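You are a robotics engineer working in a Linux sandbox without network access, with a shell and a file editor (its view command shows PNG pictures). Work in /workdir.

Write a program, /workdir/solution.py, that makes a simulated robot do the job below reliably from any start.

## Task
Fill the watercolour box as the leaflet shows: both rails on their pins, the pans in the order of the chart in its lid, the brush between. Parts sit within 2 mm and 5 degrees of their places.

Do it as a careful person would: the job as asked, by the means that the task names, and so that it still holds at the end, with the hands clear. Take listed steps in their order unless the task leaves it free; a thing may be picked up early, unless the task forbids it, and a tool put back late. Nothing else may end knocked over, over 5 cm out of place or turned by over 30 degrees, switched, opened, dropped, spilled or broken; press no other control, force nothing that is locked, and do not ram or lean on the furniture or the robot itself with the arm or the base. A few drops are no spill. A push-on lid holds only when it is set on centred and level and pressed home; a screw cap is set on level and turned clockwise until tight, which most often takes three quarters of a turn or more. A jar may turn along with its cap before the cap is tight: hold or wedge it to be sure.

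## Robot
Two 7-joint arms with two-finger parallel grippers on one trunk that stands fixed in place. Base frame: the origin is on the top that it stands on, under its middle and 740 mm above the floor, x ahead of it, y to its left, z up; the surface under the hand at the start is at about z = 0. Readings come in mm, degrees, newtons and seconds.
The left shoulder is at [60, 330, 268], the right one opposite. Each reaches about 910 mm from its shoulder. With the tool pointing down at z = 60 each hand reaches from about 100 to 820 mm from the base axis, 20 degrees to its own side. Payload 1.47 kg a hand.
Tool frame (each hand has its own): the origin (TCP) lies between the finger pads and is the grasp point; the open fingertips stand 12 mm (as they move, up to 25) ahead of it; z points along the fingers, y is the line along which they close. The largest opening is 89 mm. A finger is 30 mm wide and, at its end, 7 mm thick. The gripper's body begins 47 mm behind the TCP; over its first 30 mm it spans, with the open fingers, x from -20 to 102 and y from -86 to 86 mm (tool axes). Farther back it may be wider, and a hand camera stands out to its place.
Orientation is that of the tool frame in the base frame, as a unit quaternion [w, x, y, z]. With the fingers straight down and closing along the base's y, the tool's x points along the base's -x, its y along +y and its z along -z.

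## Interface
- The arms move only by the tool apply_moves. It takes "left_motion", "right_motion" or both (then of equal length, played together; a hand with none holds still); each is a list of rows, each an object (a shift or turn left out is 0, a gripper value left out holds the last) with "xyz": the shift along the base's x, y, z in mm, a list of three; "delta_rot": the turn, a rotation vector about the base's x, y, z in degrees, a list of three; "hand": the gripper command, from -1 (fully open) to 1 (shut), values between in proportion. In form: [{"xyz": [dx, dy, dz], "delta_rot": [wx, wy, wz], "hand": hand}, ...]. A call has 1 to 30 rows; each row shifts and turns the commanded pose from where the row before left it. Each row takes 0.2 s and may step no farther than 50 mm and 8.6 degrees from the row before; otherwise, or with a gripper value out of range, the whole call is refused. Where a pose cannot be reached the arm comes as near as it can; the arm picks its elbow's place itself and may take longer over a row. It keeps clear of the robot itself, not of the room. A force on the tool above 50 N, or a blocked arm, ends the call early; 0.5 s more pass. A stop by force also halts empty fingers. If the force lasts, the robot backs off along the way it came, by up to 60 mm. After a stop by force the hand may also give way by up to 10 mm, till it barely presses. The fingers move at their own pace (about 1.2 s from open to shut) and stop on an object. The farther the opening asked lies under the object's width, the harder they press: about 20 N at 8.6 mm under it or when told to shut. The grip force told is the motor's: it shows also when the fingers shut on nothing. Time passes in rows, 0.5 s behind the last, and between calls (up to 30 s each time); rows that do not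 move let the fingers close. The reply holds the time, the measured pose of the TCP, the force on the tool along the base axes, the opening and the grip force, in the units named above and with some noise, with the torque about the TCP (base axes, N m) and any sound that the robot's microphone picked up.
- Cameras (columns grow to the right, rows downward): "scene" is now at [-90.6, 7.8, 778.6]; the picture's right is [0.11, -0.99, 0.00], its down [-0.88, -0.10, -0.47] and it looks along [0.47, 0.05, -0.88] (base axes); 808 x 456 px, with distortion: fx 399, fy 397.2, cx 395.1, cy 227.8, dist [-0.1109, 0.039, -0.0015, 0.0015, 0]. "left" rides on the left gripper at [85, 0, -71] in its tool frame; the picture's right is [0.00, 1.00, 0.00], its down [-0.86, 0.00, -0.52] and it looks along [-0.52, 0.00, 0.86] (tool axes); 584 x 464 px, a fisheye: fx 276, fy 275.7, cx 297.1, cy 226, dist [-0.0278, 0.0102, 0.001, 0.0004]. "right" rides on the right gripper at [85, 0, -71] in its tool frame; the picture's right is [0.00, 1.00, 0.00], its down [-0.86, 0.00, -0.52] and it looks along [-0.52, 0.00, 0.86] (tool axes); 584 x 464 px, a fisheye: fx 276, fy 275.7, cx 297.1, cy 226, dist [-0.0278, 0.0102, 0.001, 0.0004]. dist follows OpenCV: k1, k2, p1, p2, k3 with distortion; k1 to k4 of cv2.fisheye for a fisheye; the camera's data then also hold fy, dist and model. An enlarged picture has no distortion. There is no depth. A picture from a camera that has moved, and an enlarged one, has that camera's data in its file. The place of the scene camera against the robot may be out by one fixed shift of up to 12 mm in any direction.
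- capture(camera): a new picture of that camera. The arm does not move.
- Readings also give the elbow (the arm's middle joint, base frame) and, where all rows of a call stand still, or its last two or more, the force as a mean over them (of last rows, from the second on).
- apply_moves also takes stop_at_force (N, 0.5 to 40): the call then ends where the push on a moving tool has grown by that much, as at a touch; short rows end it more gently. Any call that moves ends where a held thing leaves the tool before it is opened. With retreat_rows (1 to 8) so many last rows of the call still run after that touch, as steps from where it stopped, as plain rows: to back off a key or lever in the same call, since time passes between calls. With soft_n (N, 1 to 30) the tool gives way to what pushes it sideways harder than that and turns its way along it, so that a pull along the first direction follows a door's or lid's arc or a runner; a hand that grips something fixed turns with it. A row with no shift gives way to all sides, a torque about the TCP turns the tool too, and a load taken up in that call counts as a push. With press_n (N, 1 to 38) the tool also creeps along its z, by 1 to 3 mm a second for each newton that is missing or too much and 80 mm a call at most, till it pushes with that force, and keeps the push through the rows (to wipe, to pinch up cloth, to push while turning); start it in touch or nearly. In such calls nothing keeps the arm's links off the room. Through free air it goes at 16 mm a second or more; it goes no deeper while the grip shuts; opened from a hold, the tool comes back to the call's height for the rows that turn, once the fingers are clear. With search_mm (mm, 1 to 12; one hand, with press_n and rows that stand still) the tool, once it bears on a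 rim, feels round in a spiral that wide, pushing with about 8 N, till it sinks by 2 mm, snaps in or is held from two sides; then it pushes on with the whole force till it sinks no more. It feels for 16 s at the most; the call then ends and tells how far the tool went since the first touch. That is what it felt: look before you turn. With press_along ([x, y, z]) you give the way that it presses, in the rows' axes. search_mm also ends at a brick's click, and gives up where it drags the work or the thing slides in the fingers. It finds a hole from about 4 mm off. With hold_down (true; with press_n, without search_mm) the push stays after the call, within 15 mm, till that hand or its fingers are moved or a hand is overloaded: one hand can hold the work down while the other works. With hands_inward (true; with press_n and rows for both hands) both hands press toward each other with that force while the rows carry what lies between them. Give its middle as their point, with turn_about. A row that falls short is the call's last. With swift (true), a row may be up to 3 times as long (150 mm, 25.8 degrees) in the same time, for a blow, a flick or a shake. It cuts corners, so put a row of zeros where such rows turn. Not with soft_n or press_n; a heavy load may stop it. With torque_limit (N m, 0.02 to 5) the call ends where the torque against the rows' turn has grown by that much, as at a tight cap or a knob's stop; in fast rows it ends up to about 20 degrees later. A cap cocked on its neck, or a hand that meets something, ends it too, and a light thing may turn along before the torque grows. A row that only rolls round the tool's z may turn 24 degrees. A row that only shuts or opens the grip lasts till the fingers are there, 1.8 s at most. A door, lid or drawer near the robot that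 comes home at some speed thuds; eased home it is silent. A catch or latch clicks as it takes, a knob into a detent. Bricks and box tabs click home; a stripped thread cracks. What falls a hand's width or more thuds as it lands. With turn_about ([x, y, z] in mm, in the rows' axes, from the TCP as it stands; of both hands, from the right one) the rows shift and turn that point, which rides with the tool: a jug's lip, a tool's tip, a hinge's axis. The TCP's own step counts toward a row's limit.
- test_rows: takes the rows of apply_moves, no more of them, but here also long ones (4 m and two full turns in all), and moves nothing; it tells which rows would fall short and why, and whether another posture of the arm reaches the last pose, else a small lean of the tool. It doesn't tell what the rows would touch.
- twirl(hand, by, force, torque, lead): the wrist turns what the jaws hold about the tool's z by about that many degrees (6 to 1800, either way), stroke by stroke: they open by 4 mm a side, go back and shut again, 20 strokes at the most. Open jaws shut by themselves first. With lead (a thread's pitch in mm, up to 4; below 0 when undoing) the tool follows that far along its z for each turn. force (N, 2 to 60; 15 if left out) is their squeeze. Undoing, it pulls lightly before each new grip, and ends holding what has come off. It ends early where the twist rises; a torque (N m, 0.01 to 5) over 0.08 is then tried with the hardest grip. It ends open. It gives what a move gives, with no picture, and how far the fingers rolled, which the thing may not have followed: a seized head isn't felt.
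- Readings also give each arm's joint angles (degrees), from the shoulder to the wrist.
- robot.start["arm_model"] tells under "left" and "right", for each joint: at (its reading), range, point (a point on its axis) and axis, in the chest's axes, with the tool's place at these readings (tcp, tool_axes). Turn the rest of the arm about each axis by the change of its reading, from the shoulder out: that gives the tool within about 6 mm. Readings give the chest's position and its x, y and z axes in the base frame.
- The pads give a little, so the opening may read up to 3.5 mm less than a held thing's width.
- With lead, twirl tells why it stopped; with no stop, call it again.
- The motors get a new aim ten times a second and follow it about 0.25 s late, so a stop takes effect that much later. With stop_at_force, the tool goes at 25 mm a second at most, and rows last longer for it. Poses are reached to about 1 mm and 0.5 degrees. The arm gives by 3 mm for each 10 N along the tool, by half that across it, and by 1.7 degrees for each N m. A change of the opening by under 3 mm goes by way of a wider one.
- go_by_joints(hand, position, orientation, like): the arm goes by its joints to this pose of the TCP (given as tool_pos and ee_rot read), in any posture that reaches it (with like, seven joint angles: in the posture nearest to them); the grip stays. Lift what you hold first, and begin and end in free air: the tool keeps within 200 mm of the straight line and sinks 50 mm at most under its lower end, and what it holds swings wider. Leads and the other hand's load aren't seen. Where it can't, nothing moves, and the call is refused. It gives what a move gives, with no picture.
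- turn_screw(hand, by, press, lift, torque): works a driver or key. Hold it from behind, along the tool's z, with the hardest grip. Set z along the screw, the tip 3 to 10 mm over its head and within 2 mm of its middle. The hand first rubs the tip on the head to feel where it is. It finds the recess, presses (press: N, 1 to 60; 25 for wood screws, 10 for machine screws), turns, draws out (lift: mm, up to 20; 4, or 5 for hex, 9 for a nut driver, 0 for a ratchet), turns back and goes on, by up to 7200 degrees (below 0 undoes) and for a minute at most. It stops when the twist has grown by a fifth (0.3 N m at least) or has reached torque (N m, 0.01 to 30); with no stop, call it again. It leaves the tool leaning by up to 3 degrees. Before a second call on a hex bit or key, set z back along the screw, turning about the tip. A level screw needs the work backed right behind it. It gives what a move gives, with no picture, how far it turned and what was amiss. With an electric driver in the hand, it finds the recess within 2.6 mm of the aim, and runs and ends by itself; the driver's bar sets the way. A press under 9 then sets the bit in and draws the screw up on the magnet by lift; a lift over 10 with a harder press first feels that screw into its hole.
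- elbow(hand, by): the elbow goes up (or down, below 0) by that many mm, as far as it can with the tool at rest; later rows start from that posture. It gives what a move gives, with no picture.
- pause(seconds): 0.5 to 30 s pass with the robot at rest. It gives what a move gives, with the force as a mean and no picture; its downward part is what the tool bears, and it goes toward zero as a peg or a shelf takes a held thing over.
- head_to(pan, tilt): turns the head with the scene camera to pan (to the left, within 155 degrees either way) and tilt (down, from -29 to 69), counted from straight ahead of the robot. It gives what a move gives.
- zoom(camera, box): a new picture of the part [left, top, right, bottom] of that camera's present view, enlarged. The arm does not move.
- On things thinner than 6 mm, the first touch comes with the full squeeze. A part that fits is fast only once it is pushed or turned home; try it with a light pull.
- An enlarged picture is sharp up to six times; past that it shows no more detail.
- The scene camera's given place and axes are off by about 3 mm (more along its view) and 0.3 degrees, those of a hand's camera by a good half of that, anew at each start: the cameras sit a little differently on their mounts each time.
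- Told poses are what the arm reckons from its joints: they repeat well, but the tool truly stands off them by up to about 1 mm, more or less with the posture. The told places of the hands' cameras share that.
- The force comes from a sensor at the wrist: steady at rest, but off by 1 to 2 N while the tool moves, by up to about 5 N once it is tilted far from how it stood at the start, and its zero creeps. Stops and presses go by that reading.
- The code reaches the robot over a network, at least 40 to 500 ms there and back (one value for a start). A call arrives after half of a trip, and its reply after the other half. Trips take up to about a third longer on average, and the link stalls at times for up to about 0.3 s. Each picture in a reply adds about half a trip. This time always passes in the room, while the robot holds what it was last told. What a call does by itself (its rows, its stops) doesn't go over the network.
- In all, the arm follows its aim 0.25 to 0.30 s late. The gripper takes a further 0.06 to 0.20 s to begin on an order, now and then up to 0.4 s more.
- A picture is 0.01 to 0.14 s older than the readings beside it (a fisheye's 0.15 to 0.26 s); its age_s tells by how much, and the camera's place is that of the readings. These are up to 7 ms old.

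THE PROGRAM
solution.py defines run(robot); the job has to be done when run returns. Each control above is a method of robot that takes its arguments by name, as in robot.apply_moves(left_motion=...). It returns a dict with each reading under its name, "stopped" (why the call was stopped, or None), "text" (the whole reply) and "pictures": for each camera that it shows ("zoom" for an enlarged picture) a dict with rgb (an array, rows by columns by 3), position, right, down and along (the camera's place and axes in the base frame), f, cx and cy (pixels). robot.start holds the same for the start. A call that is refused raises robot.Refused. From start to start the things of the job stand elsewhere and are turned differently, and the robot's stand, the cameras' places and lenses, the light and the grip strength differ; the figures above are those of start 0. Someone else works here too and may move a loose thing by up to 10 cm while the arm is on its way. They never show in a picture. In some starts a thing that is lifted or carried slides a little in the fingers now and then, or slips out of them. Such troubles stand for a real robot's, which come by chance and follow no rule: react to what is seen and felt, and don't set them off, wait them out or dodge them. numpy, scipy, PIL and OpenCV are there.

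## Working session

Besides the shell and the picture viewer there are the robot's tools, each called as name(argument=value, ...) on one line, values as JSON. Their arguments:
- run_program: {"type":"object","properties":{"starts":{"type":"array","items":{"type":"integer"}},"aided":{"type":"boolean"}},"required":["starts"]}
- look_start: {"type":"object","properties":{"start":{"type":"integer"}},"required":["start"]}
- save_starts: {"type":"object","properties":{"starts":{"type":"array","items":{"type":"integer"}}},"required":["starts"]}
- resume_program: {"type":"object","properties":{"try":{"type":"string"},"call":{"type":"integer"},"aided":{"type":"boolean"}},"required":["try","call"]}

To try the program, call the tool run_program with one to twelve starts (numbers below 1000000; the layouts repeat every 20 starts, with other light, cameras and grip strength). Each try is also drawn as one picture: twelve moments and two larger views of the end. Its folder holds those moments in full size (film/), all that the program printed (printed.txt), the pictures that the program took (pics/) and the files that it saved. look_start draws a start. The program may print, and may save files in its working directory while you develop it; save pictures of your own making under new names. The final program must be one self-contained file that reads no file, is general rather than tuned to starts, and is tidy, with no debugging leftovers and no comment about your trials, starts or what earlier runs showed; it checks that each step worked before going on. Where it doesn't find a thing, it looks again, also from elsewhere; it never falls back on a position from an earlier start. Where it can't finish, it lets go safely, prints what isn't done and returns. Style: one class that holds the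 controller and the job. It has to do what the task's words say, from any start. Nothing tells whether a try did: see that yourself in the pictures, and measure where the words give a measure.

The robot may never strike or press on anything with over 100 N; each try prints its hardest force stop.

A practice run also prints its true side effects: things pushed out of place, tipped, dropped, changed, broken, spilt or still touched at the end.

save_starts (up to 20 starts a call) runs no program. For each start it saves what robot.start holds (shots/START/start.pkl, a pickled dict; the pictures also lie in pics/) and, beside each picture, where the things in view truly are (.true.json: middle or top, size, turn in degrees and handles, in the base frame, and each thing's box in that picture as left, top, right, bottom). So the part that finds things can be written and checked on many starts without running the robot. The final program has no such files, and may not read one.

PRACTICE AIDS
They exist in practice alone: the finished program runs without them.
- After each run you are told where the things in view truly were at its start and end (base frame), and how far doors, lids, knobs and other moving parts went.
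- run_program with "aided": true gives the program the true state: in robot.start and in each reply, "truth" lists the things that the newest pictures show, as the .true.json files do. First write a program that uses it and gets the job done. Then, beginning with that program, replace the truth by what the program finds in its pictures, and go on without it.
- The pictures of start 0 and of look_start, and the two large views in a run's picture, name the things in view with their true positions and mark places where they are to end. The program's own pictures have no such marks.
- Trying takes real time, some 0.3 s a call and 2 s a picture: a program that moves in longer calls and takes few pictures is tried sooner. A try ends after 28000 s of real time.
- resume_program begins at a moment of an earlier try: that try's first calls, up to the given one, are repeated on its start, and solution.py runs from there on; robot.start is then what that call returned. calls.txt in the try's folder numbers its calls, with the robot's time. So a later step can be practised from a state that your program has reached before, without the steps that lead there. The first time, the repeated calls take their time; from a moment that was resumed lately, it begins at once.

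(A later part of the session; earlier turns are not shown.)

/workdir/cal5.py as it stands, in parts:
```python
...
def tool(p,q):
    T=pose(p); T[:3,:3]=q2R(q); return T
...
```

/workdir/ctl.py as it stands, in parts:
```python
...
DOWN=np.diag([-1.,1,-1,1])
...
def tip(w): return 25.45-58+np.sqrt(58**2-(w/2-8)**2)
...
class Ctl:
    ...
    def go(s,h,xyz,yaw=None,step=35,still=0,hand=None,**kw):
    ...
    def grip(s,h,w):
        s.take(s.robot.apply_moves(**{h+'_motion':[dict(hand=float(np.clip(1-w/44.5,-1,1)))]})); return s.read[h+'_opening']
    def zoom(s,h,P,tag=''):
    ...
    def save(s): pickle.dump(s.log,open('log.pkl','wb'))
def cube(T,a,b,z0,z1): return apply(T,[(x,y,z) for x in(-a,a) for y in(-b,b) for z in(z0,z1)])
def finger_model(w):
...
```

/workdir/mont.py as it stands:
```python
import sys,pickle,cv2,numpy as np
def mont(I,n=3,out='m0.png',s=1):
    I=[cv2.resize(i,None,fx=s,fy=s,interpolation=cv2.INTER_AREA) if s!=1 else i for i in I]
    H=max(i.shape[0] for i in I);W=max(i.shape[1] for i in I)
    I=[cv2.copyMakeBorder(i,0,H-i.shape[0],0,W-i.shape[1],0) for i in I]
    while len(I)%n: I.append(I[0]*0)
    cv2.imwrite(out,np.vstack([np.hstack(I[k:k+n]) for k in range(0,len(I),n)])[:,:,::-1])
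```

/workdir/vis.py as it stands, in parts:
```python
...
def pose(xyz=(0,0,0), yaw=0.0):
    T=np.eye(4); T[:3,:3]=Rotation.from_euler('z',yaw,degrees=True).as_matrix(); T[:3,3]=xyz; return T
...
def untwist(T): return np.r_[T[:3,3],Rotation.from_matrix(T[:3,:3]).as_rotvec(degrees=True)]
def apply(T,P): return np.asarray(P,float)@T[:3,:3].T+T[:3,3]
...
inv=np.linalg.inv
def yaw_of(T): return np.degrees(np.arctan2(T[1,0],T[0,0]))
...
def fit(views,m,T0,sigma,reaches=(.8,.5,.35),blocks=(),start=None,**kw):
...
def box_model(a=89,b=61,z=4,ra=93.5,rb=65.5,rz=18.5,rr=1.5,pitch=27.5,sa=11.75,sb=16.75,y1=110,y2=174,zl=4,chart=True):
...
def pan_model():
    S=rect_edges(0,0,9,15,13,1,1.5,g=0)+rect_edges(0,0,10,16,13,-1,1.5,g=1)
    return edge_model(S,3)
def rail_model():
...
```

```bash
cd /workdir && cat > exp.py <<'E'
def run(robot):
    np.set_printoptions(precision=2,suppress=True,linewidth=170)
    c=Ctl(robot); m=pan_model()
    def truth(n,near=None):
        L=[t for t in robot.capture(camera='scene')['truth'] if t['name'].startswith(n)]
        if near is not None: L.sort(key=lambda t:np.hypot(t['centre'][0]-near[0],t['centre'][1]-near[1]))
        t=L[0]; return pose(t['centre'][:2]+[0],t['yaw'])
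    h='right'
    c.go('left',[330,560,280]); c.go(h,[380,-330,280],-40)
    B=truth('water'); 
    c.go(h,[*B[:2,3],150],-90,still=1); c.grip(h,40); w=c.read[h+'_opening']
    c.go(h,[*B[:2,3],90],-90,still=1); B=truth('water')
    v=c.zoom(h,cube(c.now[h],16,w/2+10,tip(w)-25,tip(w)+3),'fing')
    f=fit([v],finger_model(w),v.tool,(2,2,3,.05,.05,.15),(4,3,1.5,.6,.4),floor=10)
    d=untwist(inv(v.tool)@f.T); c.mount[h][:3,3]-=d[:3]; print('mount',d,f.share)
    c.go(h,[*B[:2,3],90],yaw_of(B),still=1)
    v=c.zoom(h,cube(B,98,70,0,20),'box'); f=fit([v],box_model(chart=False),B,(3,3,1,.2,.2,2),(3,2,1,.6)); B=f.T; print('box',untwist(B),f.share)
    R=truth('pan rail',(437,-170)); c.grip(h,52)
    c.go(h,[*R[:2,3],75],yaw_of(R),still=1); R=truth('pan rail',(437,-170))
    c.go(h,[*R[:2,3],75],yaw_of(R),still=1)
    v=c.zoom(h,cube(R,90,25,0,8),'rail'); f=fit([v],rail_model(),R,(3,3,1,.2,.2,2),(2,1,.6,.4)); R=f.T; print('rail',untwist(R),f.share)
    c.go(h,apply(R,[0,0,3+24.7]),yaw_of(R),still=1); print('grip',c.grip(h,31),c.read[h+'_grip_force'],c.read[h+'_ft_force'])
    G=inv(c.now[h])@R
    c.go(h,apply(R,[0,0,60]),still=1)
    S=B@pose((0,30.5,4))
    c.go(h,apply(S,[0,0,27.7+25]),yaw_of(B),still=1,step=25)
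    v=c.zoom(h,np.r_[cube(c.now[h]@G,88,22,0,8),cube(S,92,35,0,8)],'railheld')
    f=fit([v],rail_model(),v.tool@G,(2,1,1,1,2,1),(2,1,.6,.4)); G=inv(v.tool)@f.T; print('held',untwist(G),f.share)
    f=fit([v],box_model(chart=False),B,(3,3,1,.2,.2,2),(3,2,1,.6),blocks=[(f.T,(-86,-20,0),(86,20,8))]); print('box',untwist(f.T),f.share)
    def over(S,G,z):
        T=S@pose((0,0,z))@inv(G); return T[:3,3],yaw_of(T@DOWN)
    for z in (14,10,8,6,4,2,1,0,-.7):
        p,y=over(S,G,z); o=c.go(h,p,y,still=2); print(z,c.now[h][:3,3]-p,o[h+'_mean force'])
        if o[h+'_mean force'][2]>6: break
    print('open',c.grip(h,44),c.read[h+'_ft_force'])
    c.zoom(h,cube(S,40,40,0,20),'released')
    c.go(h,apply(S,[0,0,75]),still=1)
    v=c.zoom(h,cube(S,92,35,0,8),'railin'); f=fit([v],rail_model(),S,(2,2,1,.2,.2,2),(1.5,1,.6,.4)); print('rail in',untwist(inv(B)@f.T),f.share); S=f.T
    for name,k,off,dep in (('orange',1,19.5,6.5),('red',2,3,6.5),('blue',4,17.5,6.5),('black',5,3,6.5)):
        P=truth(name); y=yaw_of(P); y=(y+180)%180-180; P=pose(P[:3,3],y)
        c.go(h,apply(P,[off,0,70]),y,still=1); c.grip(h,42); P=truth(name); y=(yaw_of(P)+180)%180-180; P=pose(P[:3,3],y)
        c.go(h,apply(P,[off,0,60]),y,still=1)
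        v=c.zoom(h,cube(P,15,21,0,13),'pan'); f=fit([v],m,P,(3,3,1,.3,.3,3),(3,2,.8,.5,.3)); P=f.T; print(name,untwist(P),f.share)
        p=apply(P,[off,0,13-dep+25]); c.go(h,p,yaw_of(P),still=1); print('at',c.now[h][:3,3]-p)
        print('grip',c.grip(h,24),c.read[h+'_grip_force'],c.read[h+'_ft_force']); G=inv(c.now[h])@P; print('G0',untwist(DOWN@G))
        c.go(h,p+[0,0,35])
        K=S@pose(((k-2.5)*23.4,0,3))
        p,y=over(K,G,28); c.go(h,p,y,still=1,step=25)
        v=c.zoom(h,np.r_[cube(c.now[h]@G,12,18,0,13),cube(K,38,24,5,5)],'panheld')
        f=fit([v],m,v.tool@G,(2,.5,.5,1,3,1),(2,.8,.5,.3)); G=inv(v.tool)@f.T; print('held',untwist(DOWN@G),f.share)
        f=fit([v],rail_model(),S,(2,2,1,.2,.2,2),(1.5,1,.6,.4),blocks=[(f.T,(-10,-16,0),(10,16,13))]); print('rail in',untwist(inv(B)@f.T),f.share); S=f.T
        K=S@pose(((k-2.5)*23.4,0,3))
        for z in (10,7,6,4,3,2,1,0,-.7):
            p,y=over(K,G,z); o=c.go(h,p,y,still=2); print(z,c.now[h][:3,3]-p,o[h+'_mean force'],o[h+'_moment'])
            if o[h+'_mean force'][2]>5: break
        c.zoom(h,cube(K,25,28,0,20),'down')
        print('open',c.grip(h,37),c.read[h+'_ft_force'])
        c.go(h,p+[0,0,30],still=1)
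        v=c.zoom(h,cube(K,25,25,0,13),'placed'); f=fit([v],m,K,(2,2,3,5,5,3),(2,.8,.5,.3)); print('placed',untwist(inv(K)@f.T),f.share)
        c.go(h,p+[0,0,50])
    c.save()
E
cat vis.py ctl.py exp.py > solution.py
```

```text
(no output)
```

run_program(starts=[0], aided=true)

```text
start 0: the program ran to its end; ended at 150 s after 132 calls; force stops 0; side effects: none; picture: runs/009_start0/film.png
truly, at the start (base frame, mm): watercolour box middle [308.0, 77.0, 10.0], turned -101.0 degrees; pan rail middle [435.0, 263.0, 4.0], turned -90.0 degrees; pan rail middle [437.0, -171.0, 4.0], turned -93.0 degrees; yellow paint pan middle [333.0, 311.0, 7.0], turned -85.0 degrees; orange paint pan middle [358.0, -72.0, 7.0], turned -117.0 degrees; red paint pan middle [306.0, -177.0, 7.0], turned -115.0 degrees; pink paint pan middle [167.0, 141.0, 7.0], turned -117.0 degrees; purple paint pan middle [374.0, 262.0, 7.0], turned -176.0 degrees; blue paint pan middle [147.0, 19.0, 7.0], turned -78.0 degrees; teal paint pan middle [210.0, -150.0, 7.0], turned -114.0 degrees; green paint pan middle [305.0, 253.0, 7.0], turned -62.0 degrees; beige paint pan middle [224.0, 227.0, 7.0], turned -97.0 degrees; brown paint pan middle [285.0, -128.0, 7.0], turned -84.0 degrees; grey paint pan middle [280.0, 304.0, 7.0], turned -64.0 degrees; black paint pan middle [377.0, -179.0, 7.0], turned -53.0 degrees; travel brush middle [497.0, 236.0, 17.0], turned -101.0 degrees
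truly, at the end (base frame, mm): watercolour box middle [310.0, 77.0, 10.0], turned -101.0 degrees; pan rail middle [435.0, 263.0, 4.0], turned -90.0 degrees; pan rail middle [340.0, 72.0, 8.0], turned -101.0 degrees; yellow paint pan middle [333.0, 311.0, 7.0], turned -85.0 degrees; orange paint pan middle [346.0, 107.0, 14.0], turned -101.0 degrees; red paint pan middle [342.0, 84.0, 14.0], turned -101.0 degrees; pink paint pan middle [167.0, 141.0, 7.0], turned -117.0 degrees; purple paint pan middle [374.0, 262.0, 7.0], turned -176.0 degrees; blue paint pan middle [334.0, 38.0, 14.0], turned -101.0 degrees; teal paint pan middle [210.0, -150.0, 7.0], turned -114.0 degrees; green paint pan middle [305.0, 253.0, 7.0], turned -62.0 degrees; beige paint pan middle [224.0, 227.0, 7.0], turned -97.0 degrees; brown paint pan middle [285.0, -128.0, 7.0], turned -84.0 degrees; grey paint pan middle [280.0, 304.0, 7.0], turned -64.0 degrees; black paint pan middle [329.0, 15.0, 14.0], turned -101.0 degrees; travel brush middle [497.0, 236.0, 17.0], turned -101.0 degrees
9  -0.07 -31.64  -0.14   0.03   0.23] 0.6666666666666666
rail in [-0.4  31.66  3.89 -0.04 -0.06  0.04] 0.62
10 [-0.21  0.02 -1.11] [0.33, 0.2, -0.34] [0.01, 0.02, 0.01]
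7 [ 0.29 -0.09 -1.01] [0.07, 0.28, -0.41] [-0.06, 0.03, 0.0]
6 [-0.01 -0.19 -0.91] [0.1, 0.36, -0.5] [-0.06, -0.01, 0.01]
4 [-0.01  0.01 -1.41] [0.25, 0.28, -0.37] [-0.02, 0.02, 0.01]
3 [-0.01 -0.19 -1.21] [0.27, 0.28, -0.22] [-0.05, 0.07, 0.01]
2 [-0.11 -0.19 -0.21] [0.41, 0.4, -0.28] [-0.04, 0.05, 0.0]
1 [ 0.09 -0.19 -0.51] [0.43, 0.3, -0.39] [-0.04, 0.06, 0.01]
0 [ 0.29 -0.1  -0.41] [0.16, 0.36, -0.39] [-0.06, 0.03, 0.0]
-0.7 [ 0.4  -0.1   0.09] [-0.06, -0.45, 2.1] [-0.04, 0.06, 0.01]
open 37.4 [-0.1, 0.4, -0.3]
placed [ 4.44  1.13 -5.4   0.05 -3.96  0.1 ] 0.8833333333333333
blue [146.87  19.32   0.04   0.03   0.06 -77.55] 1.0
at [ 0.44 -0.5  -1.02]
grip 31.8 15.5 [0.1, 0.0, 0.0]
G0 [-18.    -0.53 -30.58  -0.1   -0.01   0.11]
held [-17.83  -0.14 -31.02  -0.29   0.15   0.17] 0.6833333333333333
rail in [-0.46 31.93  3.88 -0.04 -0.1   0.11] 0.851063829787234
10 [ 0.24  0.19 -0.98] [-0.04, 0.16, -0.55] [-0.02, -0.02, -0.01]
7 [ 0.14  0.19 -1.08] [0.33, 0.22, -0.43] [-0.03, 0.05, 0.01]
6 [ 0.44  0.19 -1.08] [0.19, 0.2, -0.17] [-0.05, 0.01, 0.01]
4 [ 0.24  0.19 -1.38] [0.13, -0.11, -0.3] [0.02, 0.01, 0.01]
3 [-0.16  0.19 -1.18] [0.03, -0.01, -0.3] [0.01, -0.01, 0.0]
2 [ 0.15  0.19 -1.28] [0.29, -0.09, -0.51] [-0.01, 0.05, -0.01]
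1 [ 0.15  0.19 -0.28] [0.3, -0.07, -0.57] [0.0, 0.05, 0.01]
0 [ 0.15 -0.01  0.12] [0.33, -0.18, 0.27] [-0.03, 0.06, 0.0]
-0.7 [ 0.25 -0.01  0.72] [-0.2, -1.08, 2.67] [0.0, 0.1, 0.01]
open 37.4 [0.1, 0.0, 0.1]
placed [-0.44 -0.01  0.18  0.1   0.16 -0.02] 0.8333333333333334
black [ 377.63 -178.22    0.08    0.01    0.04  -53.37] 1.0
at [ 0.17  0.04 -0.27]
grip 31.8 15.7 [0.1, 0.1, -0.2]
G0 [ -3.05  -0.03 -31.32   0.1    0.09  -0.04]
held [ -2.78  -0.01 -31.93   0.28   0.11   0.07] 0.7
rail in [-0.98 31.86  3.97 -0.05 -0.1   0.07] 0.6326530612244898
10 [ 0.75  0.03 -1.14] [-0.09, 0.02, -0.39] [-0.02, -0.04, 0.01]
7 [ 0.85  0.12 -1.14] [-0.05, 0.13, -0.45] [-0.03, -0.04, 0.0]
6 [ 0.95 -0.08 -1.24] [0.33, 0.07, -0.49] [0.0, 0.06, 0.02]
4 [ 0.85 -0.18 -0.44] [0.07, -0.05, -0.49] [-0.02, 0.02, 0.0]
3 [ 0.75 -0.28  0.16] [-0.73, -0.94, 1.98] [-0.02, 0.01, 0.01]
2 [ 0.76 -0.08  0.96] [-1.67, -2.05, 4.96] [-0.05, 0.03, 0.02]
1 [ 0.56 -0.48 -0.44] [-2.18, -2.72, 6.49] [-0.05, 0.1, -0.01]
open 37.4 [-0.3, -0.1, -0.3]
placed [-0.3   0.57 -0.08 -0.04 -0.03  0.05] 0.9666666666666667
```

```bash
cd /workdir && head -n 52 runs/009_start0/printed.txt; python3 - <<'E'
import pickle
from mont import mont
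L=pickle.load(open('runs/009_start0/log.pkl','rb'))
print([(i,l['tag']) for i,l in enumerate(L)])
mont([l['rgb'] for l in L[1:10]],3,'m0.png')
mont([l['rgb'] for l in L[11:14]+L[15:18]+L[19:22]],3,'m1.png')
E
```

```text
mount [ 0.45  0.87 -0.86  0.01  0.   -0.07] 0.8809523809523809
box [ 307.93   78.12   -0.23    0.09    0.11 -100.6 ] 0.75
rail [ 437.29 -170.88   -0.52    0.17    0.13  -93.13] 0.9943820224719101
grip 38.9 16.4 [-0.1, 0.2, 0.2]
held [  -0.82   -0.13   27.3     0.04 -179.96    0.19] 0.9157303370786517
box [ 308.29   77.82   -0.09    0.12    0.16 -100.64] 0.7551020408163265
14 [ 0.44 -0.2  -0.85] [0.09, 0.67, -0.73]
10 [ 0.34 -0.31 -0.85] [0.12, -0.11, -0.58]
8 [ 0.24 -0.11 -0.75] [-0.18, 0.2, -0.38]
6 [ 0.24 -0.31  0.05] [-0.38, 0.25, -0.57]
4 [ 0.34 -0.42 -0.15] [-0.11, 0.6, -0.45]
2 [ 0.24 -0.02 -0.35] [0.34, 0.22, -0.55]
1 [ 0.24 -0.23 -0.55] [0.22, 0.28, -0.57]
0 [ 0.24 -0.03 -0.15] [0.1, 0.15, 0.21]
-0.7 [0.34 0.07 0.55] [-0.35, -0.39, 2.46]
open 43.3 [-1.5, 0.4, -0.8]
rail in [ 0.07 30.5   3.46 -0.01 -0.04  0.13] 0.6853932584269663
orange [ 358.5   -71.41    0.02    0.05    0.07 -116.65] 1.0
at [-0.25  0.28 -0.8 ]
grip 31.8 15.2 [0.0, 0.4, -0.1]
G0 [-19.48   0.2  -30.66  -0.12   0.13  -0.15]
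held [-19.58   0.01 -30.99  -0.1    0.36  -0.27] 0.7333333333333333
rail in [-0.03 30.62  3.64 -0.01 -0.06  0.11] 0.475
10 [ 0.25  0.39 -1.12] [0.34, 0.02, -0.8] [0.01, 0.01, 0.0]
7 [ 0.55  0.79 -0.92] [0.25, 0.16, -0.39] [-0.01, 0.01, 0.0]
6 [ 0.76  0.49 -0.82] [0.25, 0.05, 0.8] [0.02, 0.04, 0.0]
4 [ 0.66  0.49 -1.02] [0.51, -0.12, -0.25] [-0.04, -0.03, 0.0]
3 [ 0.66  0.38 -1.12] [0.43, -0.41, -0.2] [-0.03, 0.0, 0.0]
2 [ 0.56  0.58 -1.12] [0.36, -0.12, -0.31] [-0.02, 0.01, -0.01]
1 [ 1.06  0.48 -1.02] [0.09, -0.38, 0.23] [0.01, -0.04, 0.01]
0 [ 1.06  0.48 -0.02] [-0.16, -1.02, 1.86] [0.01, -0.04, 0.0]
-0.7 [1.06 0.58 0.68] [-0.26, -1.15, 2.24] [0.0, -0.01, 0.0]
open 36.6 [-0.8, -0.7, 2.1]
placed [-0.48  0.65  0.89  0.03  0.12  0.1 ] 0.8166666666666667
red [ 306.44 -176.46   -0.07    0.07    0.08 -114.83] 1.0
at [ 0.63  0.43 -0.33]
grip 31.8 15.3 [0.2, 0.2, -0.1]
G0 [ -2.52  -0.8  -30.97   0.13   0.12  -0.08]
held [ -1.59  -0.07 -31.64  -0.14   0.03   0.23] 0.6666666666666666
rail in [-0.4  31.66  3.89 -0.04 -0.06  0.04] 0.62
10 [-0.21  0.02 -1.11] [0.33, 0.2, -0.34] [0.01, 0.02, 0.01]
7 [ 0.29 -0.09 -1.01] [0.07, 0.28, -0.41] [-0.06, 0.03, 0.0]
6 [-0.01 -0.19 -0.91] [0.1, 0.36, -0.5] [-0.06, -0.01, 0.01]
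4 [-0.01  0.01 -1.41] [0.25, 0.28, -0.37] [-0.02, 0.02, 0.01]
3 [-0.01 -0.19 -1.21] [0.27, 0.28, -0.22] [-0.05, 0.07, 0.01]
2 [-0.11 -0.19 -0.21] [0.41, 0.4, -0.28] [-0.04, 0.05, 0.0]
1 [ 0.09 -0.19 -0.51] [0.43, 0.3, -0.39] [-0.04, 0.06, 0.01]
0 [ 0.29 -0.1  -0.41] [0.16, 0.36, -0.39] [-0.06, 0.03, 0.0]
-0.7 [ 0.4  -0.1   0.09] [-0.06, -0.45, 2.1] [-0.04, 0.06, 0.01]
open 37.4 [-0.1, 0.4, -0.3]
placed [ 4.44  1.13 -5.4   0.05 -3.96  0.1 ] 0.8833333333333333
blue [146.87  19.32   0.04   0.03   0.06 -77.55] 1.0
[(0, 'fing'), (1, 'box'), (2, 'rail'), (3, 'railheld'), (4, 'released'), (5, 'railin'), (6, 'pan'), (7, 'panheld'), (8, 'down'), (9, 'placed'), (10, 'pan'), (11, 'panheld'), (12, 'down'), (13, 'placed'), (14, 'pan'), (15, 'panheld'), (16, 'down'), (17, 'placed'), (18, 'pan'), (19, 'panheld'), (20, 'down'), (21, 'placed')]
```

View /workdir/m0.png

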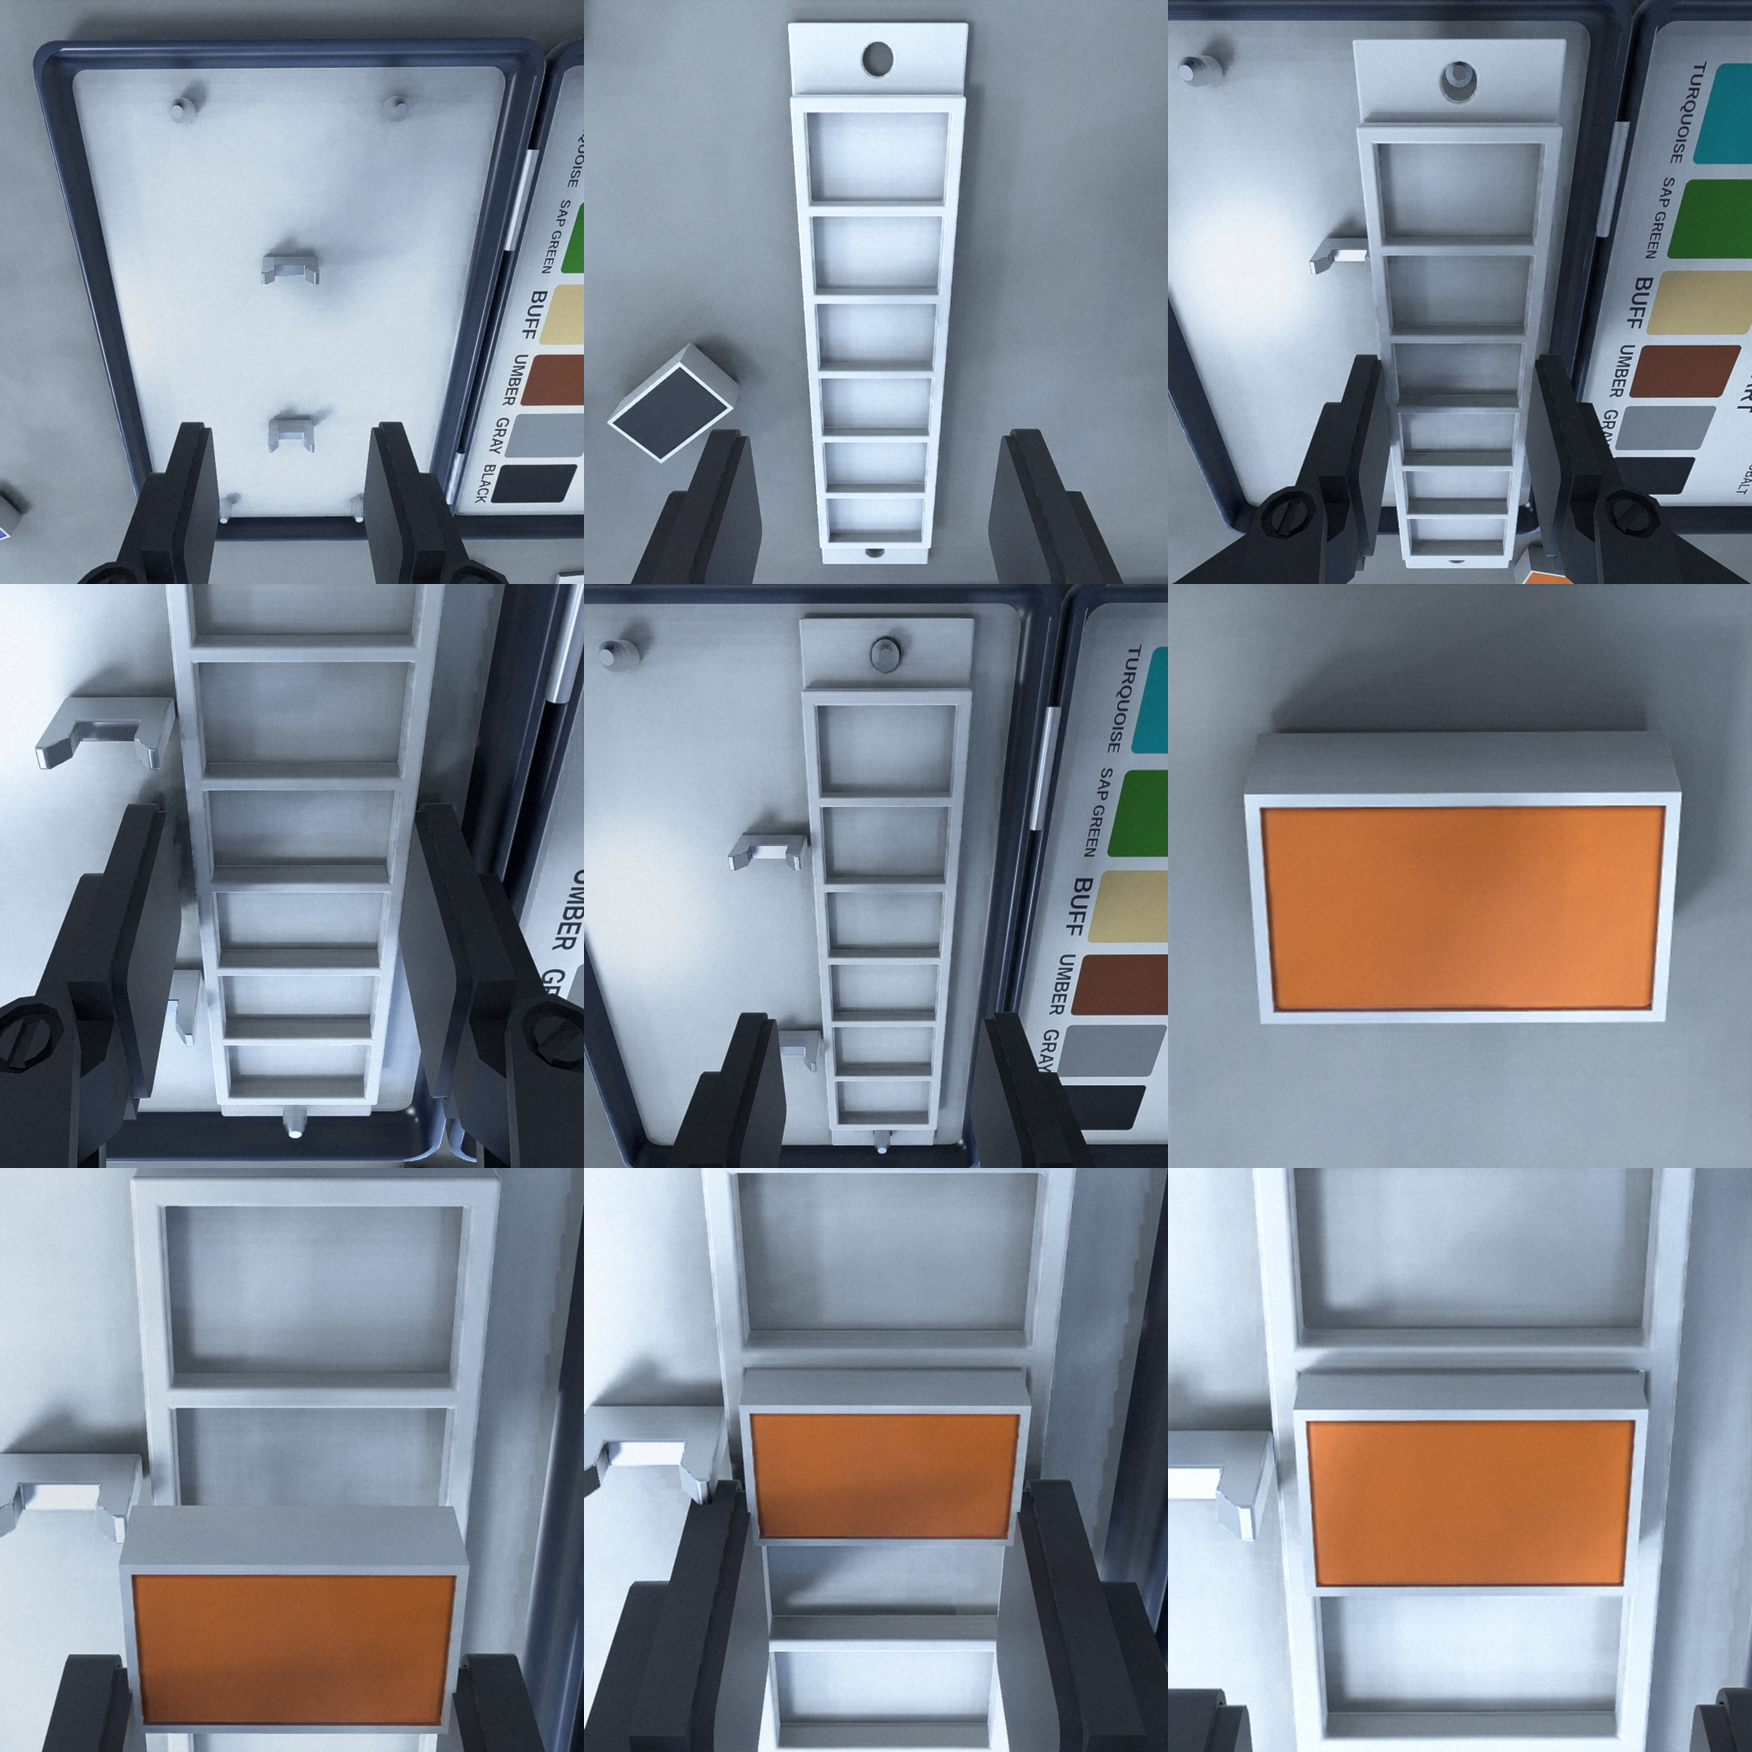

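View /workdir/m1.png

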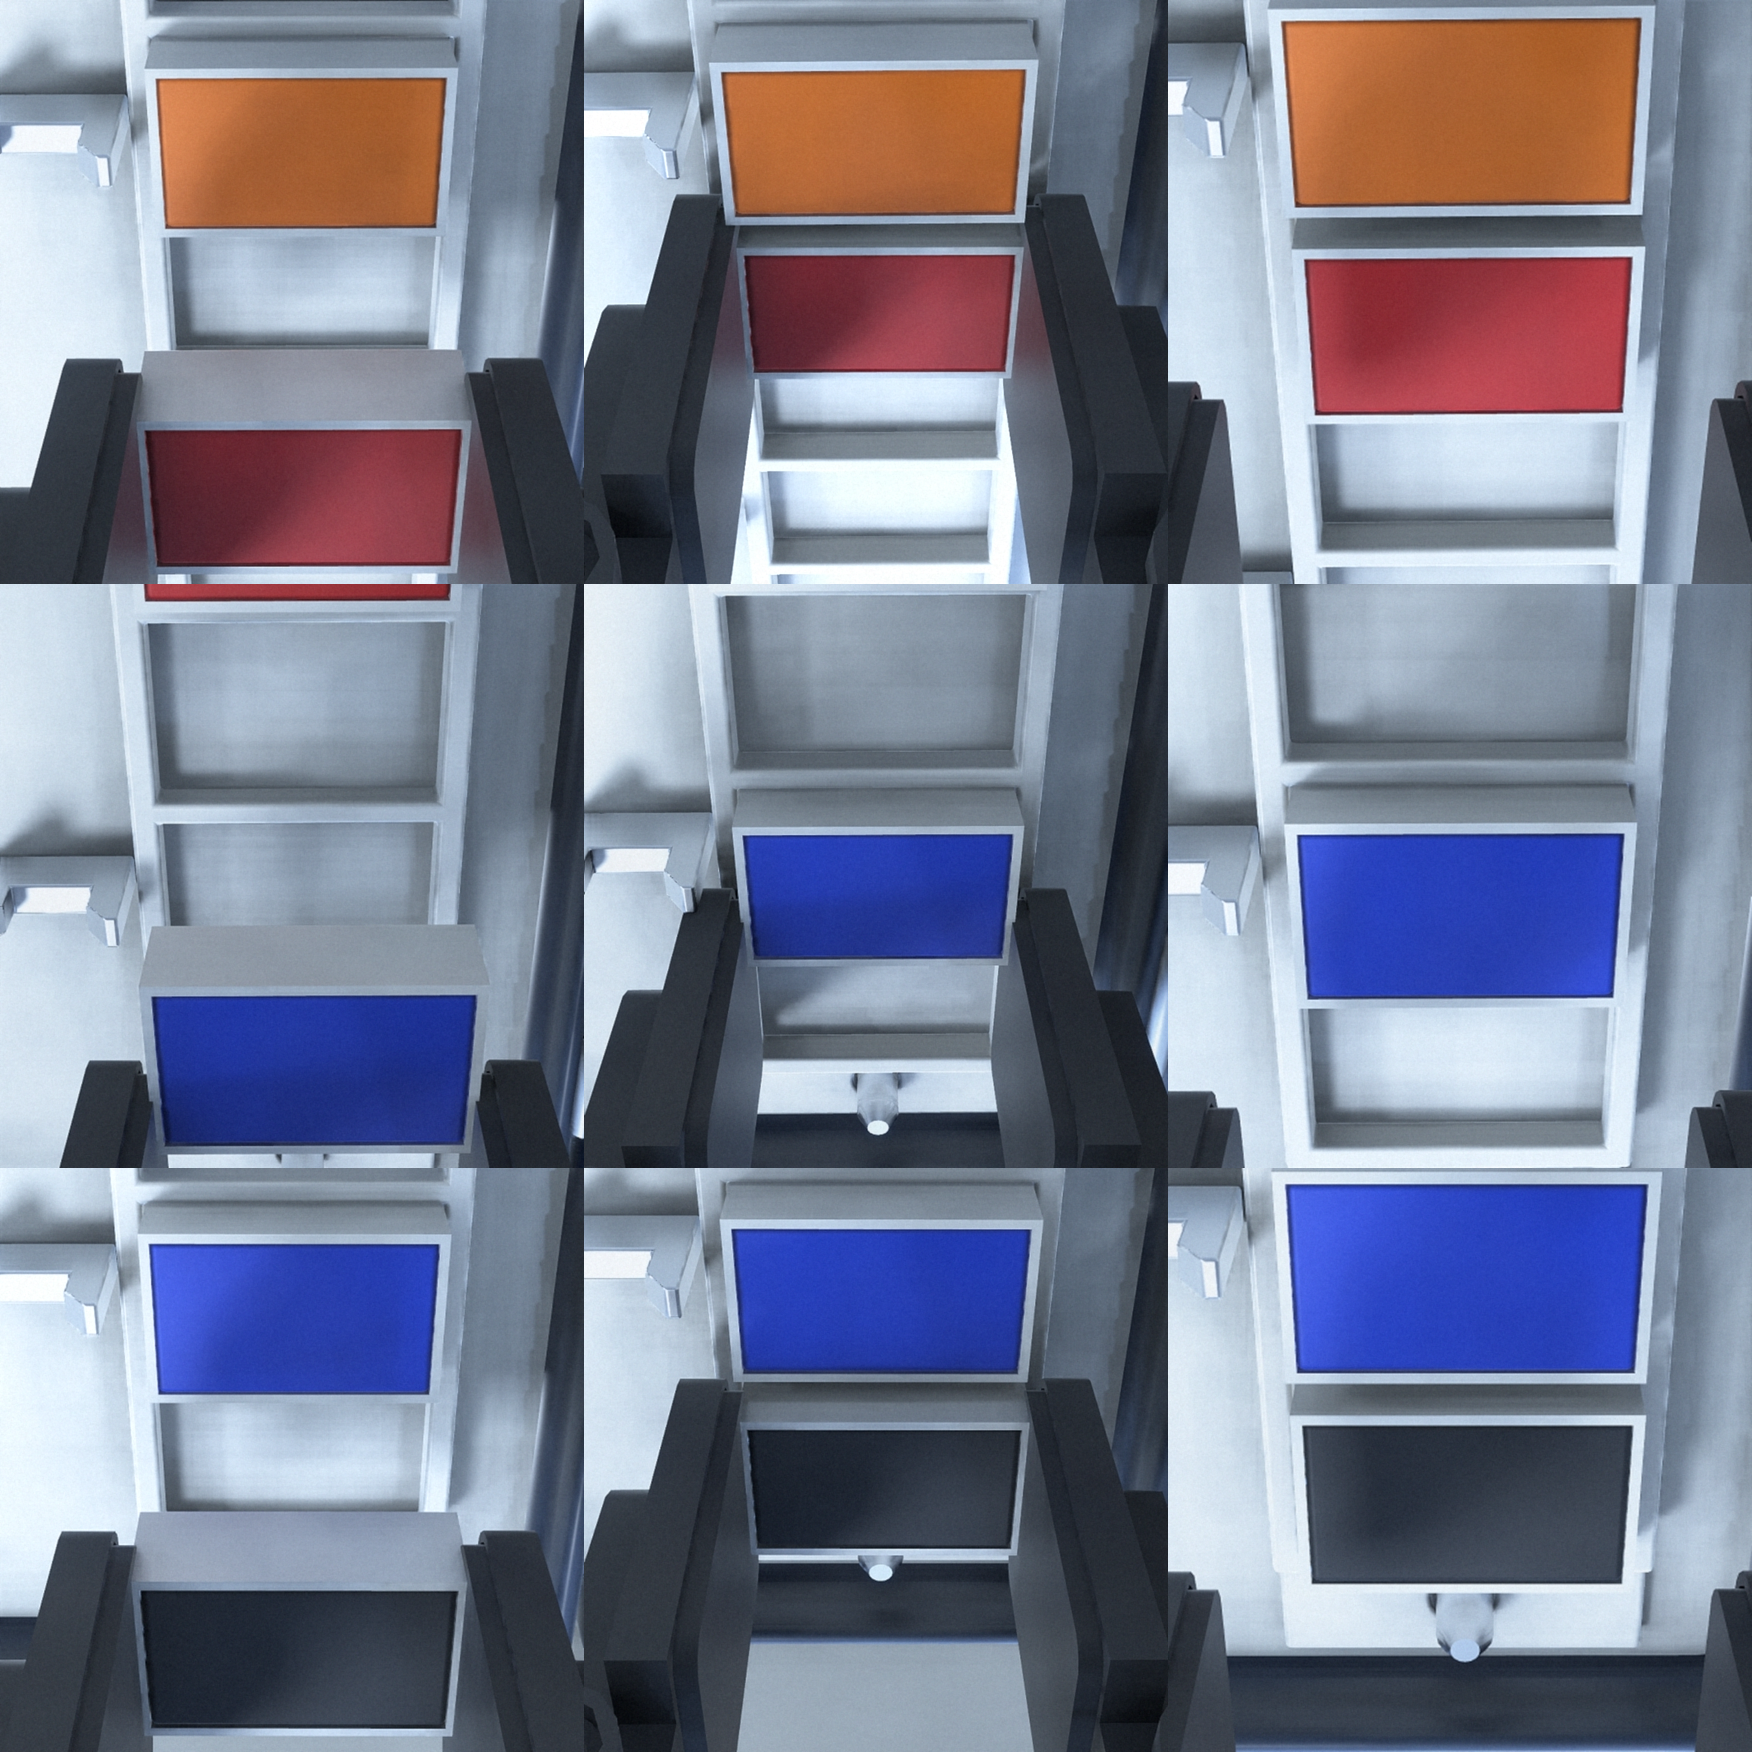

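```bash
cd /workdir && python3 - <<'E'
s=open('exp.py').read()
i=s.index("    for name,k,off,dep in")
s=s[:i]+'''    def probe(K,G,dx,dy,z0=6.5,z1=0):
        K=K@pose((dx,dy,0)); p,y=over(K,G,z0+2); c.go(h,p,y)
        for z in np.arange(z0,z1,-.6):
            p,y=over(K,G,z); o=c.go(h,p,y,still=2)
            if o[h+'_mean force'][2]>1.2: break
        e=untwist(inv(K@pose((-dx,-dy,0)))@c.now[h]@G); print(dx,dy,'->',e[:3],K[:3,:3].T@o[h+'_mean force'])
        p,y=over(K,G,z0+2); c.go(h,p,y)
    for name,k,off,dep in (('orange',2,3,6.5),):
        P=truth(name); y=yaw_of(P); y=(y+180)%180-180; P=pose(P[:3,3],y)
        c.go(h,apply(P,[off,0,70]),y,still=1); c.grip(h,42); P=truth(name); y=(yaw_of(P)+180)%180-180; P=pose(P[:3,3],y)
        c.go(h,apply(P,[off,0,60]),y,still=1)
        v=c.zoom(h,cube(P,15,21,0,13),'pan'); f=fit([v],m,P,(3,3,1,.3,.3,3),(3,2,.8,.5,.3)); P=f.T; print(name,untwist(P),f.share)
        p=apply(P,[off,0,13-dep+25]); c.go(h,p,yaw_of(P),still=1); print('at',c.now[h][:3,3]-p)
        print('grip',c.grip(h,0),c.read[h+'_grip_force'],c.read[h+'_ft_force']); G=inv(c.now[h])@P; print('G0',untwist(DOWN@G))
        c.go(h,p+[0,0,35])
        for dx,dy in ((4,0),(3,0),(2.2,0),(1.6,0),(1,0),(-2.2,0),(-1.6,0),(-1,0),(0,3),(0,2.2),(0,1.6),(0,1),(0,-2.2),(0,-1.6),(0,-1)):
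            K=S@pose(((k-2.5)*23.4,0,3))
            p,y=over(K,G,28); c.go(h,p,y,still=1,step=25)
            v=c.zoom(h,np.r_[cube(c.now[h]@G,12,18,0,13),cube(K,38,24,5,5)],'panheld')
            f=fit([v],m,v.tool@G,(2,.5,.5,1,3,1),(1.2,.8,.5,.3)); G=inv(v.tool)@f.T; print('   held',untwist(DOWN@G),f.share,end='')
            f=fit([v],rail_model(),S,(2,2,.3,.1,.1,2),(1.5,1,.6,.4),blocks=[(f.T,(-10,-16,0),(10,16,13))]); print('rail in',untwist(inv(B)@f.T),f.share); S=f.T
            K=S@pose(((k-2.5)*23.4,0,3))
            probe(K,G,dx,dy)
    c.go(h,c.cmd[h][:3,3]+[0,0,30])
    # where the fingertip meets the cradle
    for x in (-15,-17,-18,-19,-20,-21):
        K=S@pose((x,0,0)); c.go(h,apply(K,[0,0,47]),yaw_of(K))
        for z in np.arange(43,38.4,-.6):
            o=c.go(h,apply(K,[0,0,z]),still=2)
            if o[h+'_mean force'][2]>1.2: break
        print('cradle',x,apply(inv(B),c.now[h][:3,3])-[0,0,25],o[h+'_mean force']); c.go(h,apply(K,[0,0,47]))
    c.save()
'''
open('exp2.py','w').write(s)
E
cat vis.py ctl.py exp2.py > solution.py
```

```text
(no output)
```

run_program(starts=[0], aided=true)

```text
start 0: the program ran to its end; ended at 340 s after 292 calls; force stops 0; side effects: pan orange is still touched; picture: runs/010_start0/film.png
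truly, at the start (base frame, mm): watercolour box middle [308.0, 77.0, 10.0], turned -101.0 degrees; pan rail middle [435.0, 263.0, 4.0], turned -90.0 degrees; pan rail middle [437.0, -171.0, 4.0], turned -93.0 degrees; yellow paint pan middle [333.0, 311.0, 7.0], turned -85.0 degrees; orange paint pan middle [358.0, -72.0, 7.0], turned -117.0 degrees; red paint pan middle [306.0, -177.0, 7.0], turned -115.0 degrees; pink paint pan middle [167.0, 141.0, 7.0], turned -117.0 degrees; purple paint pan middle [374.0, 262.0, 7.0], turned -176.0 degrees; blue paint pan middle [147.0, 19.0, 7.0], turned -78.0 degrees; teal paint pan middle [210.0, -150.0, 7.0], turned -114.0 degrees; green paint pan middle [305.0, 253.0, 7.0], turned -62.0 degrees; beige paint pan middle [224.0, 227.0, 7.0], turned -97.0 degrees; brown paint pan middle [285.0, -128.0, 7.0], turned -84.0 degrees; grey paint pan middle [280.0, 304.0, 7.0], turned -64.0 degrees; black paint pan middle [377.0, -179.0, 7.0], turned -53.0 degrees; travel brush middle [497.0, 236.0, 17.0], turned -101.0 degrees
truly, at the end (base frame, mm): watercolour box middle [309.0, 77.0, 10.0], turned -101.0 degrees; pan rail middle [435.0, 263.0, 4.0], turned -90.0 degrees; pan rail middle [338.0, 72.0, 8.0], turned -101.0 degrees; yellow paint pan middle [333.0, 311.0, 7.0], turned -85.0 degrees; orange paint pan middle [342.0, 95.0, 25.0], turned -101.0 degrees; red paint pan middle [306.0, -177.0, 7.0], turned -115.0 degrees; pink paint pan middle [167.0, 141.0, 7.0], turned -117.0 degrees; purple paint pan middle [374.0, 262.0, 7.0], turned -176.0 degrees; blue paint pan middle [147.0, 19.0, 7.0], turned -78.0 degrees; teal paint pan middle [210.0, -150.0, 7.0], turned -114.0 degrees; green paint pan middle [305.0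, 253.0, 7.0], turned -62.0 degrees; beige paint pan middle [224.0, 227.0, 7.0], turned -97.0 degrees; brown paint pan middle [285.0, -128.0, 7.0], turned -84.0 degrees; grey paint pan middle [280.0, 304.0, 7.0], turned -64.0 degrees; black paint pan middle [377.0, -179.0, 7.0], turned -53.0 degrees; travel brush middle [497.0, 236.0, 17.0], turned -101.0 degrees
1.03  3.51  0.01 -0.03  0.1 ] 0.8571428571428571
2.2 0 -> [2.51 0.33 1.36] [-0.33  0.21 -0.42]
   held [ -1.01  -0.07 -33.79  -0.35  -0.81   0.01] 0.5166666666666667rail in [ 0.59 30.92  3.63  0.   -0.03  0.06] 0.8823529411764706
1.6 0 -> [2.17 0.43 0.24] [-0.37  0.19 -0.4 ]
   held [ -0.98  -0.11 -33.84  -0.45  -0.82  -0.11] 0.5333333333333333rail in [ 0.58 30.92  3.67  0.01 -0.03  0.  ] 0.88
1 0 -> [2.02 0.25 1.25] [-0.04  0.06  0.02]
   held [ -0.95  -0.11 -33.89  -0.44  -0.81  -0.1 ] 0.5333333333333333rail in [ 0.39 30.95  3.64  0.02 -0.04  0.04] 0.94
-2.2 0 -> [-1.68  0.26  3.12] [ 0.28 -0.42  2.44]
   held [ -0.96  -0.09 -33.83  -0.41  -0.84  -0.07] 0.5333333333333333rail in [ 0.74 31.27  3.52  0.02 -0.05  0.04] 0.8846153846153846
-1.6 0 -> [-1.27  0.21  3.31] [ 0.17 -0.02  2.27]
   held [ -0.95  -0.08 -33.84  -0.4   -0.84  -0.07] 0.5166666666666667rail in [ 0.47 30.86  3.56  0.03 -0.05  0.04] 0.7843137254901961
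-1 0 -> [-0.18  0.68  3.45] [ 0.22 -0.07  1.6 ]
   held [ -0.96  -0.07 -33.83  -0.38  -0.83  -0.06] 0.5333333333333333rail in [ 0.5  31.16  3.93  0.03 -0.04  0.03] 0.88
0 3 -> [0.81 3.02 2.9 ] [0.17 0.04 2.4 ]
   held [ -0.95  -0.09 -33.86  -0.38  -0.84  -0.1 ] 0.5333333333333333rail in [ 0.72 31.02  3.6   0.03 -0.06  0.06] 0.8653846153846154
0 2.2 -> [0.59 2.12 3.2 ] [ 0.48 -0.14  2.54]
   held [ -0.96  -0.08 -33.83  -0.39  -0.85  -0.08] 0.5333333333333333rail in [ 0.47 30.98  3.61  0.03 -0.06  0.05] 0.94
0 1.6 -> [0.74 1.3  1.62] [ 1.03 -0.46  2.01]
   held [ -0.93  -0.1  -33.93  -0.34  -0.85  -0.08] 0.5333333333333333rail in [ 0.12 31.07  3.5   0.04 -0.06  0.06] 0.86
0 1 -> [0.64 0.98 1.93] [1.33 0.01 1.56]
   held [ -0.94  -0.1  -33.89  -0.38  -0.82  -0.13] 0.5166666666666667rail in [-0.37 31.16  3.5   0.04 -0.06  0.06] 0.88
0 -2.2 -> [ 0.49 -2.27  3.17] [ 0.39 -0.24  2.66]
   held [ -0.96  -0.08 -33.82  -0.4   -0.85  -0.1 ] 0.5333333333333333rail in [-0.23 31.22  3.52  0.04 -0.05  0.06] 0.9038461538461539
0 -1.6 -> [ 0.94 -1.18  1.31] [ 0.66 -0.01  2.19]
   held [ -0.94  -0.06 -33.84  -0.32  -0.87  -0.05] 0.55rail in [-0.48 30.24  3.62  0.05 -0.05  0.04] 0.9607843137254902
0 -1 -> [ 1.34 -0.62  1.6 ] [1.52 0.57 1.08]
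cradle -15 [-15.58  30.71  18.74] [0.02, -0.02, 1.79]
cradle -17 [-17.65  30.32  19.73] [-0.26, -0.2, 1.73]
cradle -18 [-18.46  30.88  19.63] [-0.11, -0.1, 1.36]
cradle -19 [-19.27  30.32  19.73] [-0.2, -0.79, 2.25]
cradle -20 [-20.37  30.73  19.82] [-0.06, -0.54, 1.69]
cradle -21 [-21.65  30.49  19.92] [-0.04, -0.59, 1.97]
```

```bash
cd /workdir && sed -n 14,26p runs/010_start0/printed.txt; python3 - <<'E'
import pickle
from mont import mont
L=pickle.load(open('runs/010_start0/log.pkl','rb'))
mont([L[i]['rgb'] for i in (7,8,9,10)],2,'m0.png')
E
```

```text
0 [ 0.47 -0.13  0.09] [-0.06, 0.03, -0.57]
-0.7 [ 0.47 -0.13  0.79] [-0.1, -0.03, -0.57]
open 43.7 [-0.1, 0.1, -0.3]
rail in [-0.25 30.74  3.28 -0.   -0.02  0.08] 0.9887640449438202
orange [ 358.59  -71.18    0.01    0.06    0.07 -116.65] 1.0
at [-0.04 -0.1  -0.  ]
grip 31.8 19.7 [0.0, 0.3, 0.2]
G0 [ -3.29  -0.04 -31.69   0.04   0.17   0.01]
   held [ -2.46  -0.04 -32.39  -0.23   0.08   0.15] 0.4666666666666667rail in [-0.31 31.2   3.45  0.   -0.02  0.04] 0.9803921568627451
4 0 -> [3.98 0.52 4.71] [0.16 0.14 1.25]
   held [ -2.09  -0.02 -32.79  -0.18  -0.09   0.19] 0.5666666666666667rail in [-0.19 31.04  3.47  0.   -0.02  0.08] 0.9387755102040817
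3 0 -> [3.12 0.45 4.39] [-0.21  0.12  1.46]
   held [ -1.32  -0.05 -33.49  -0.21  -0.61   0.17] 0.6333333333333333rail in [-0.17 31.03  3.51  0.01 -0.03  0.1 ] 0.8571428571428571
```

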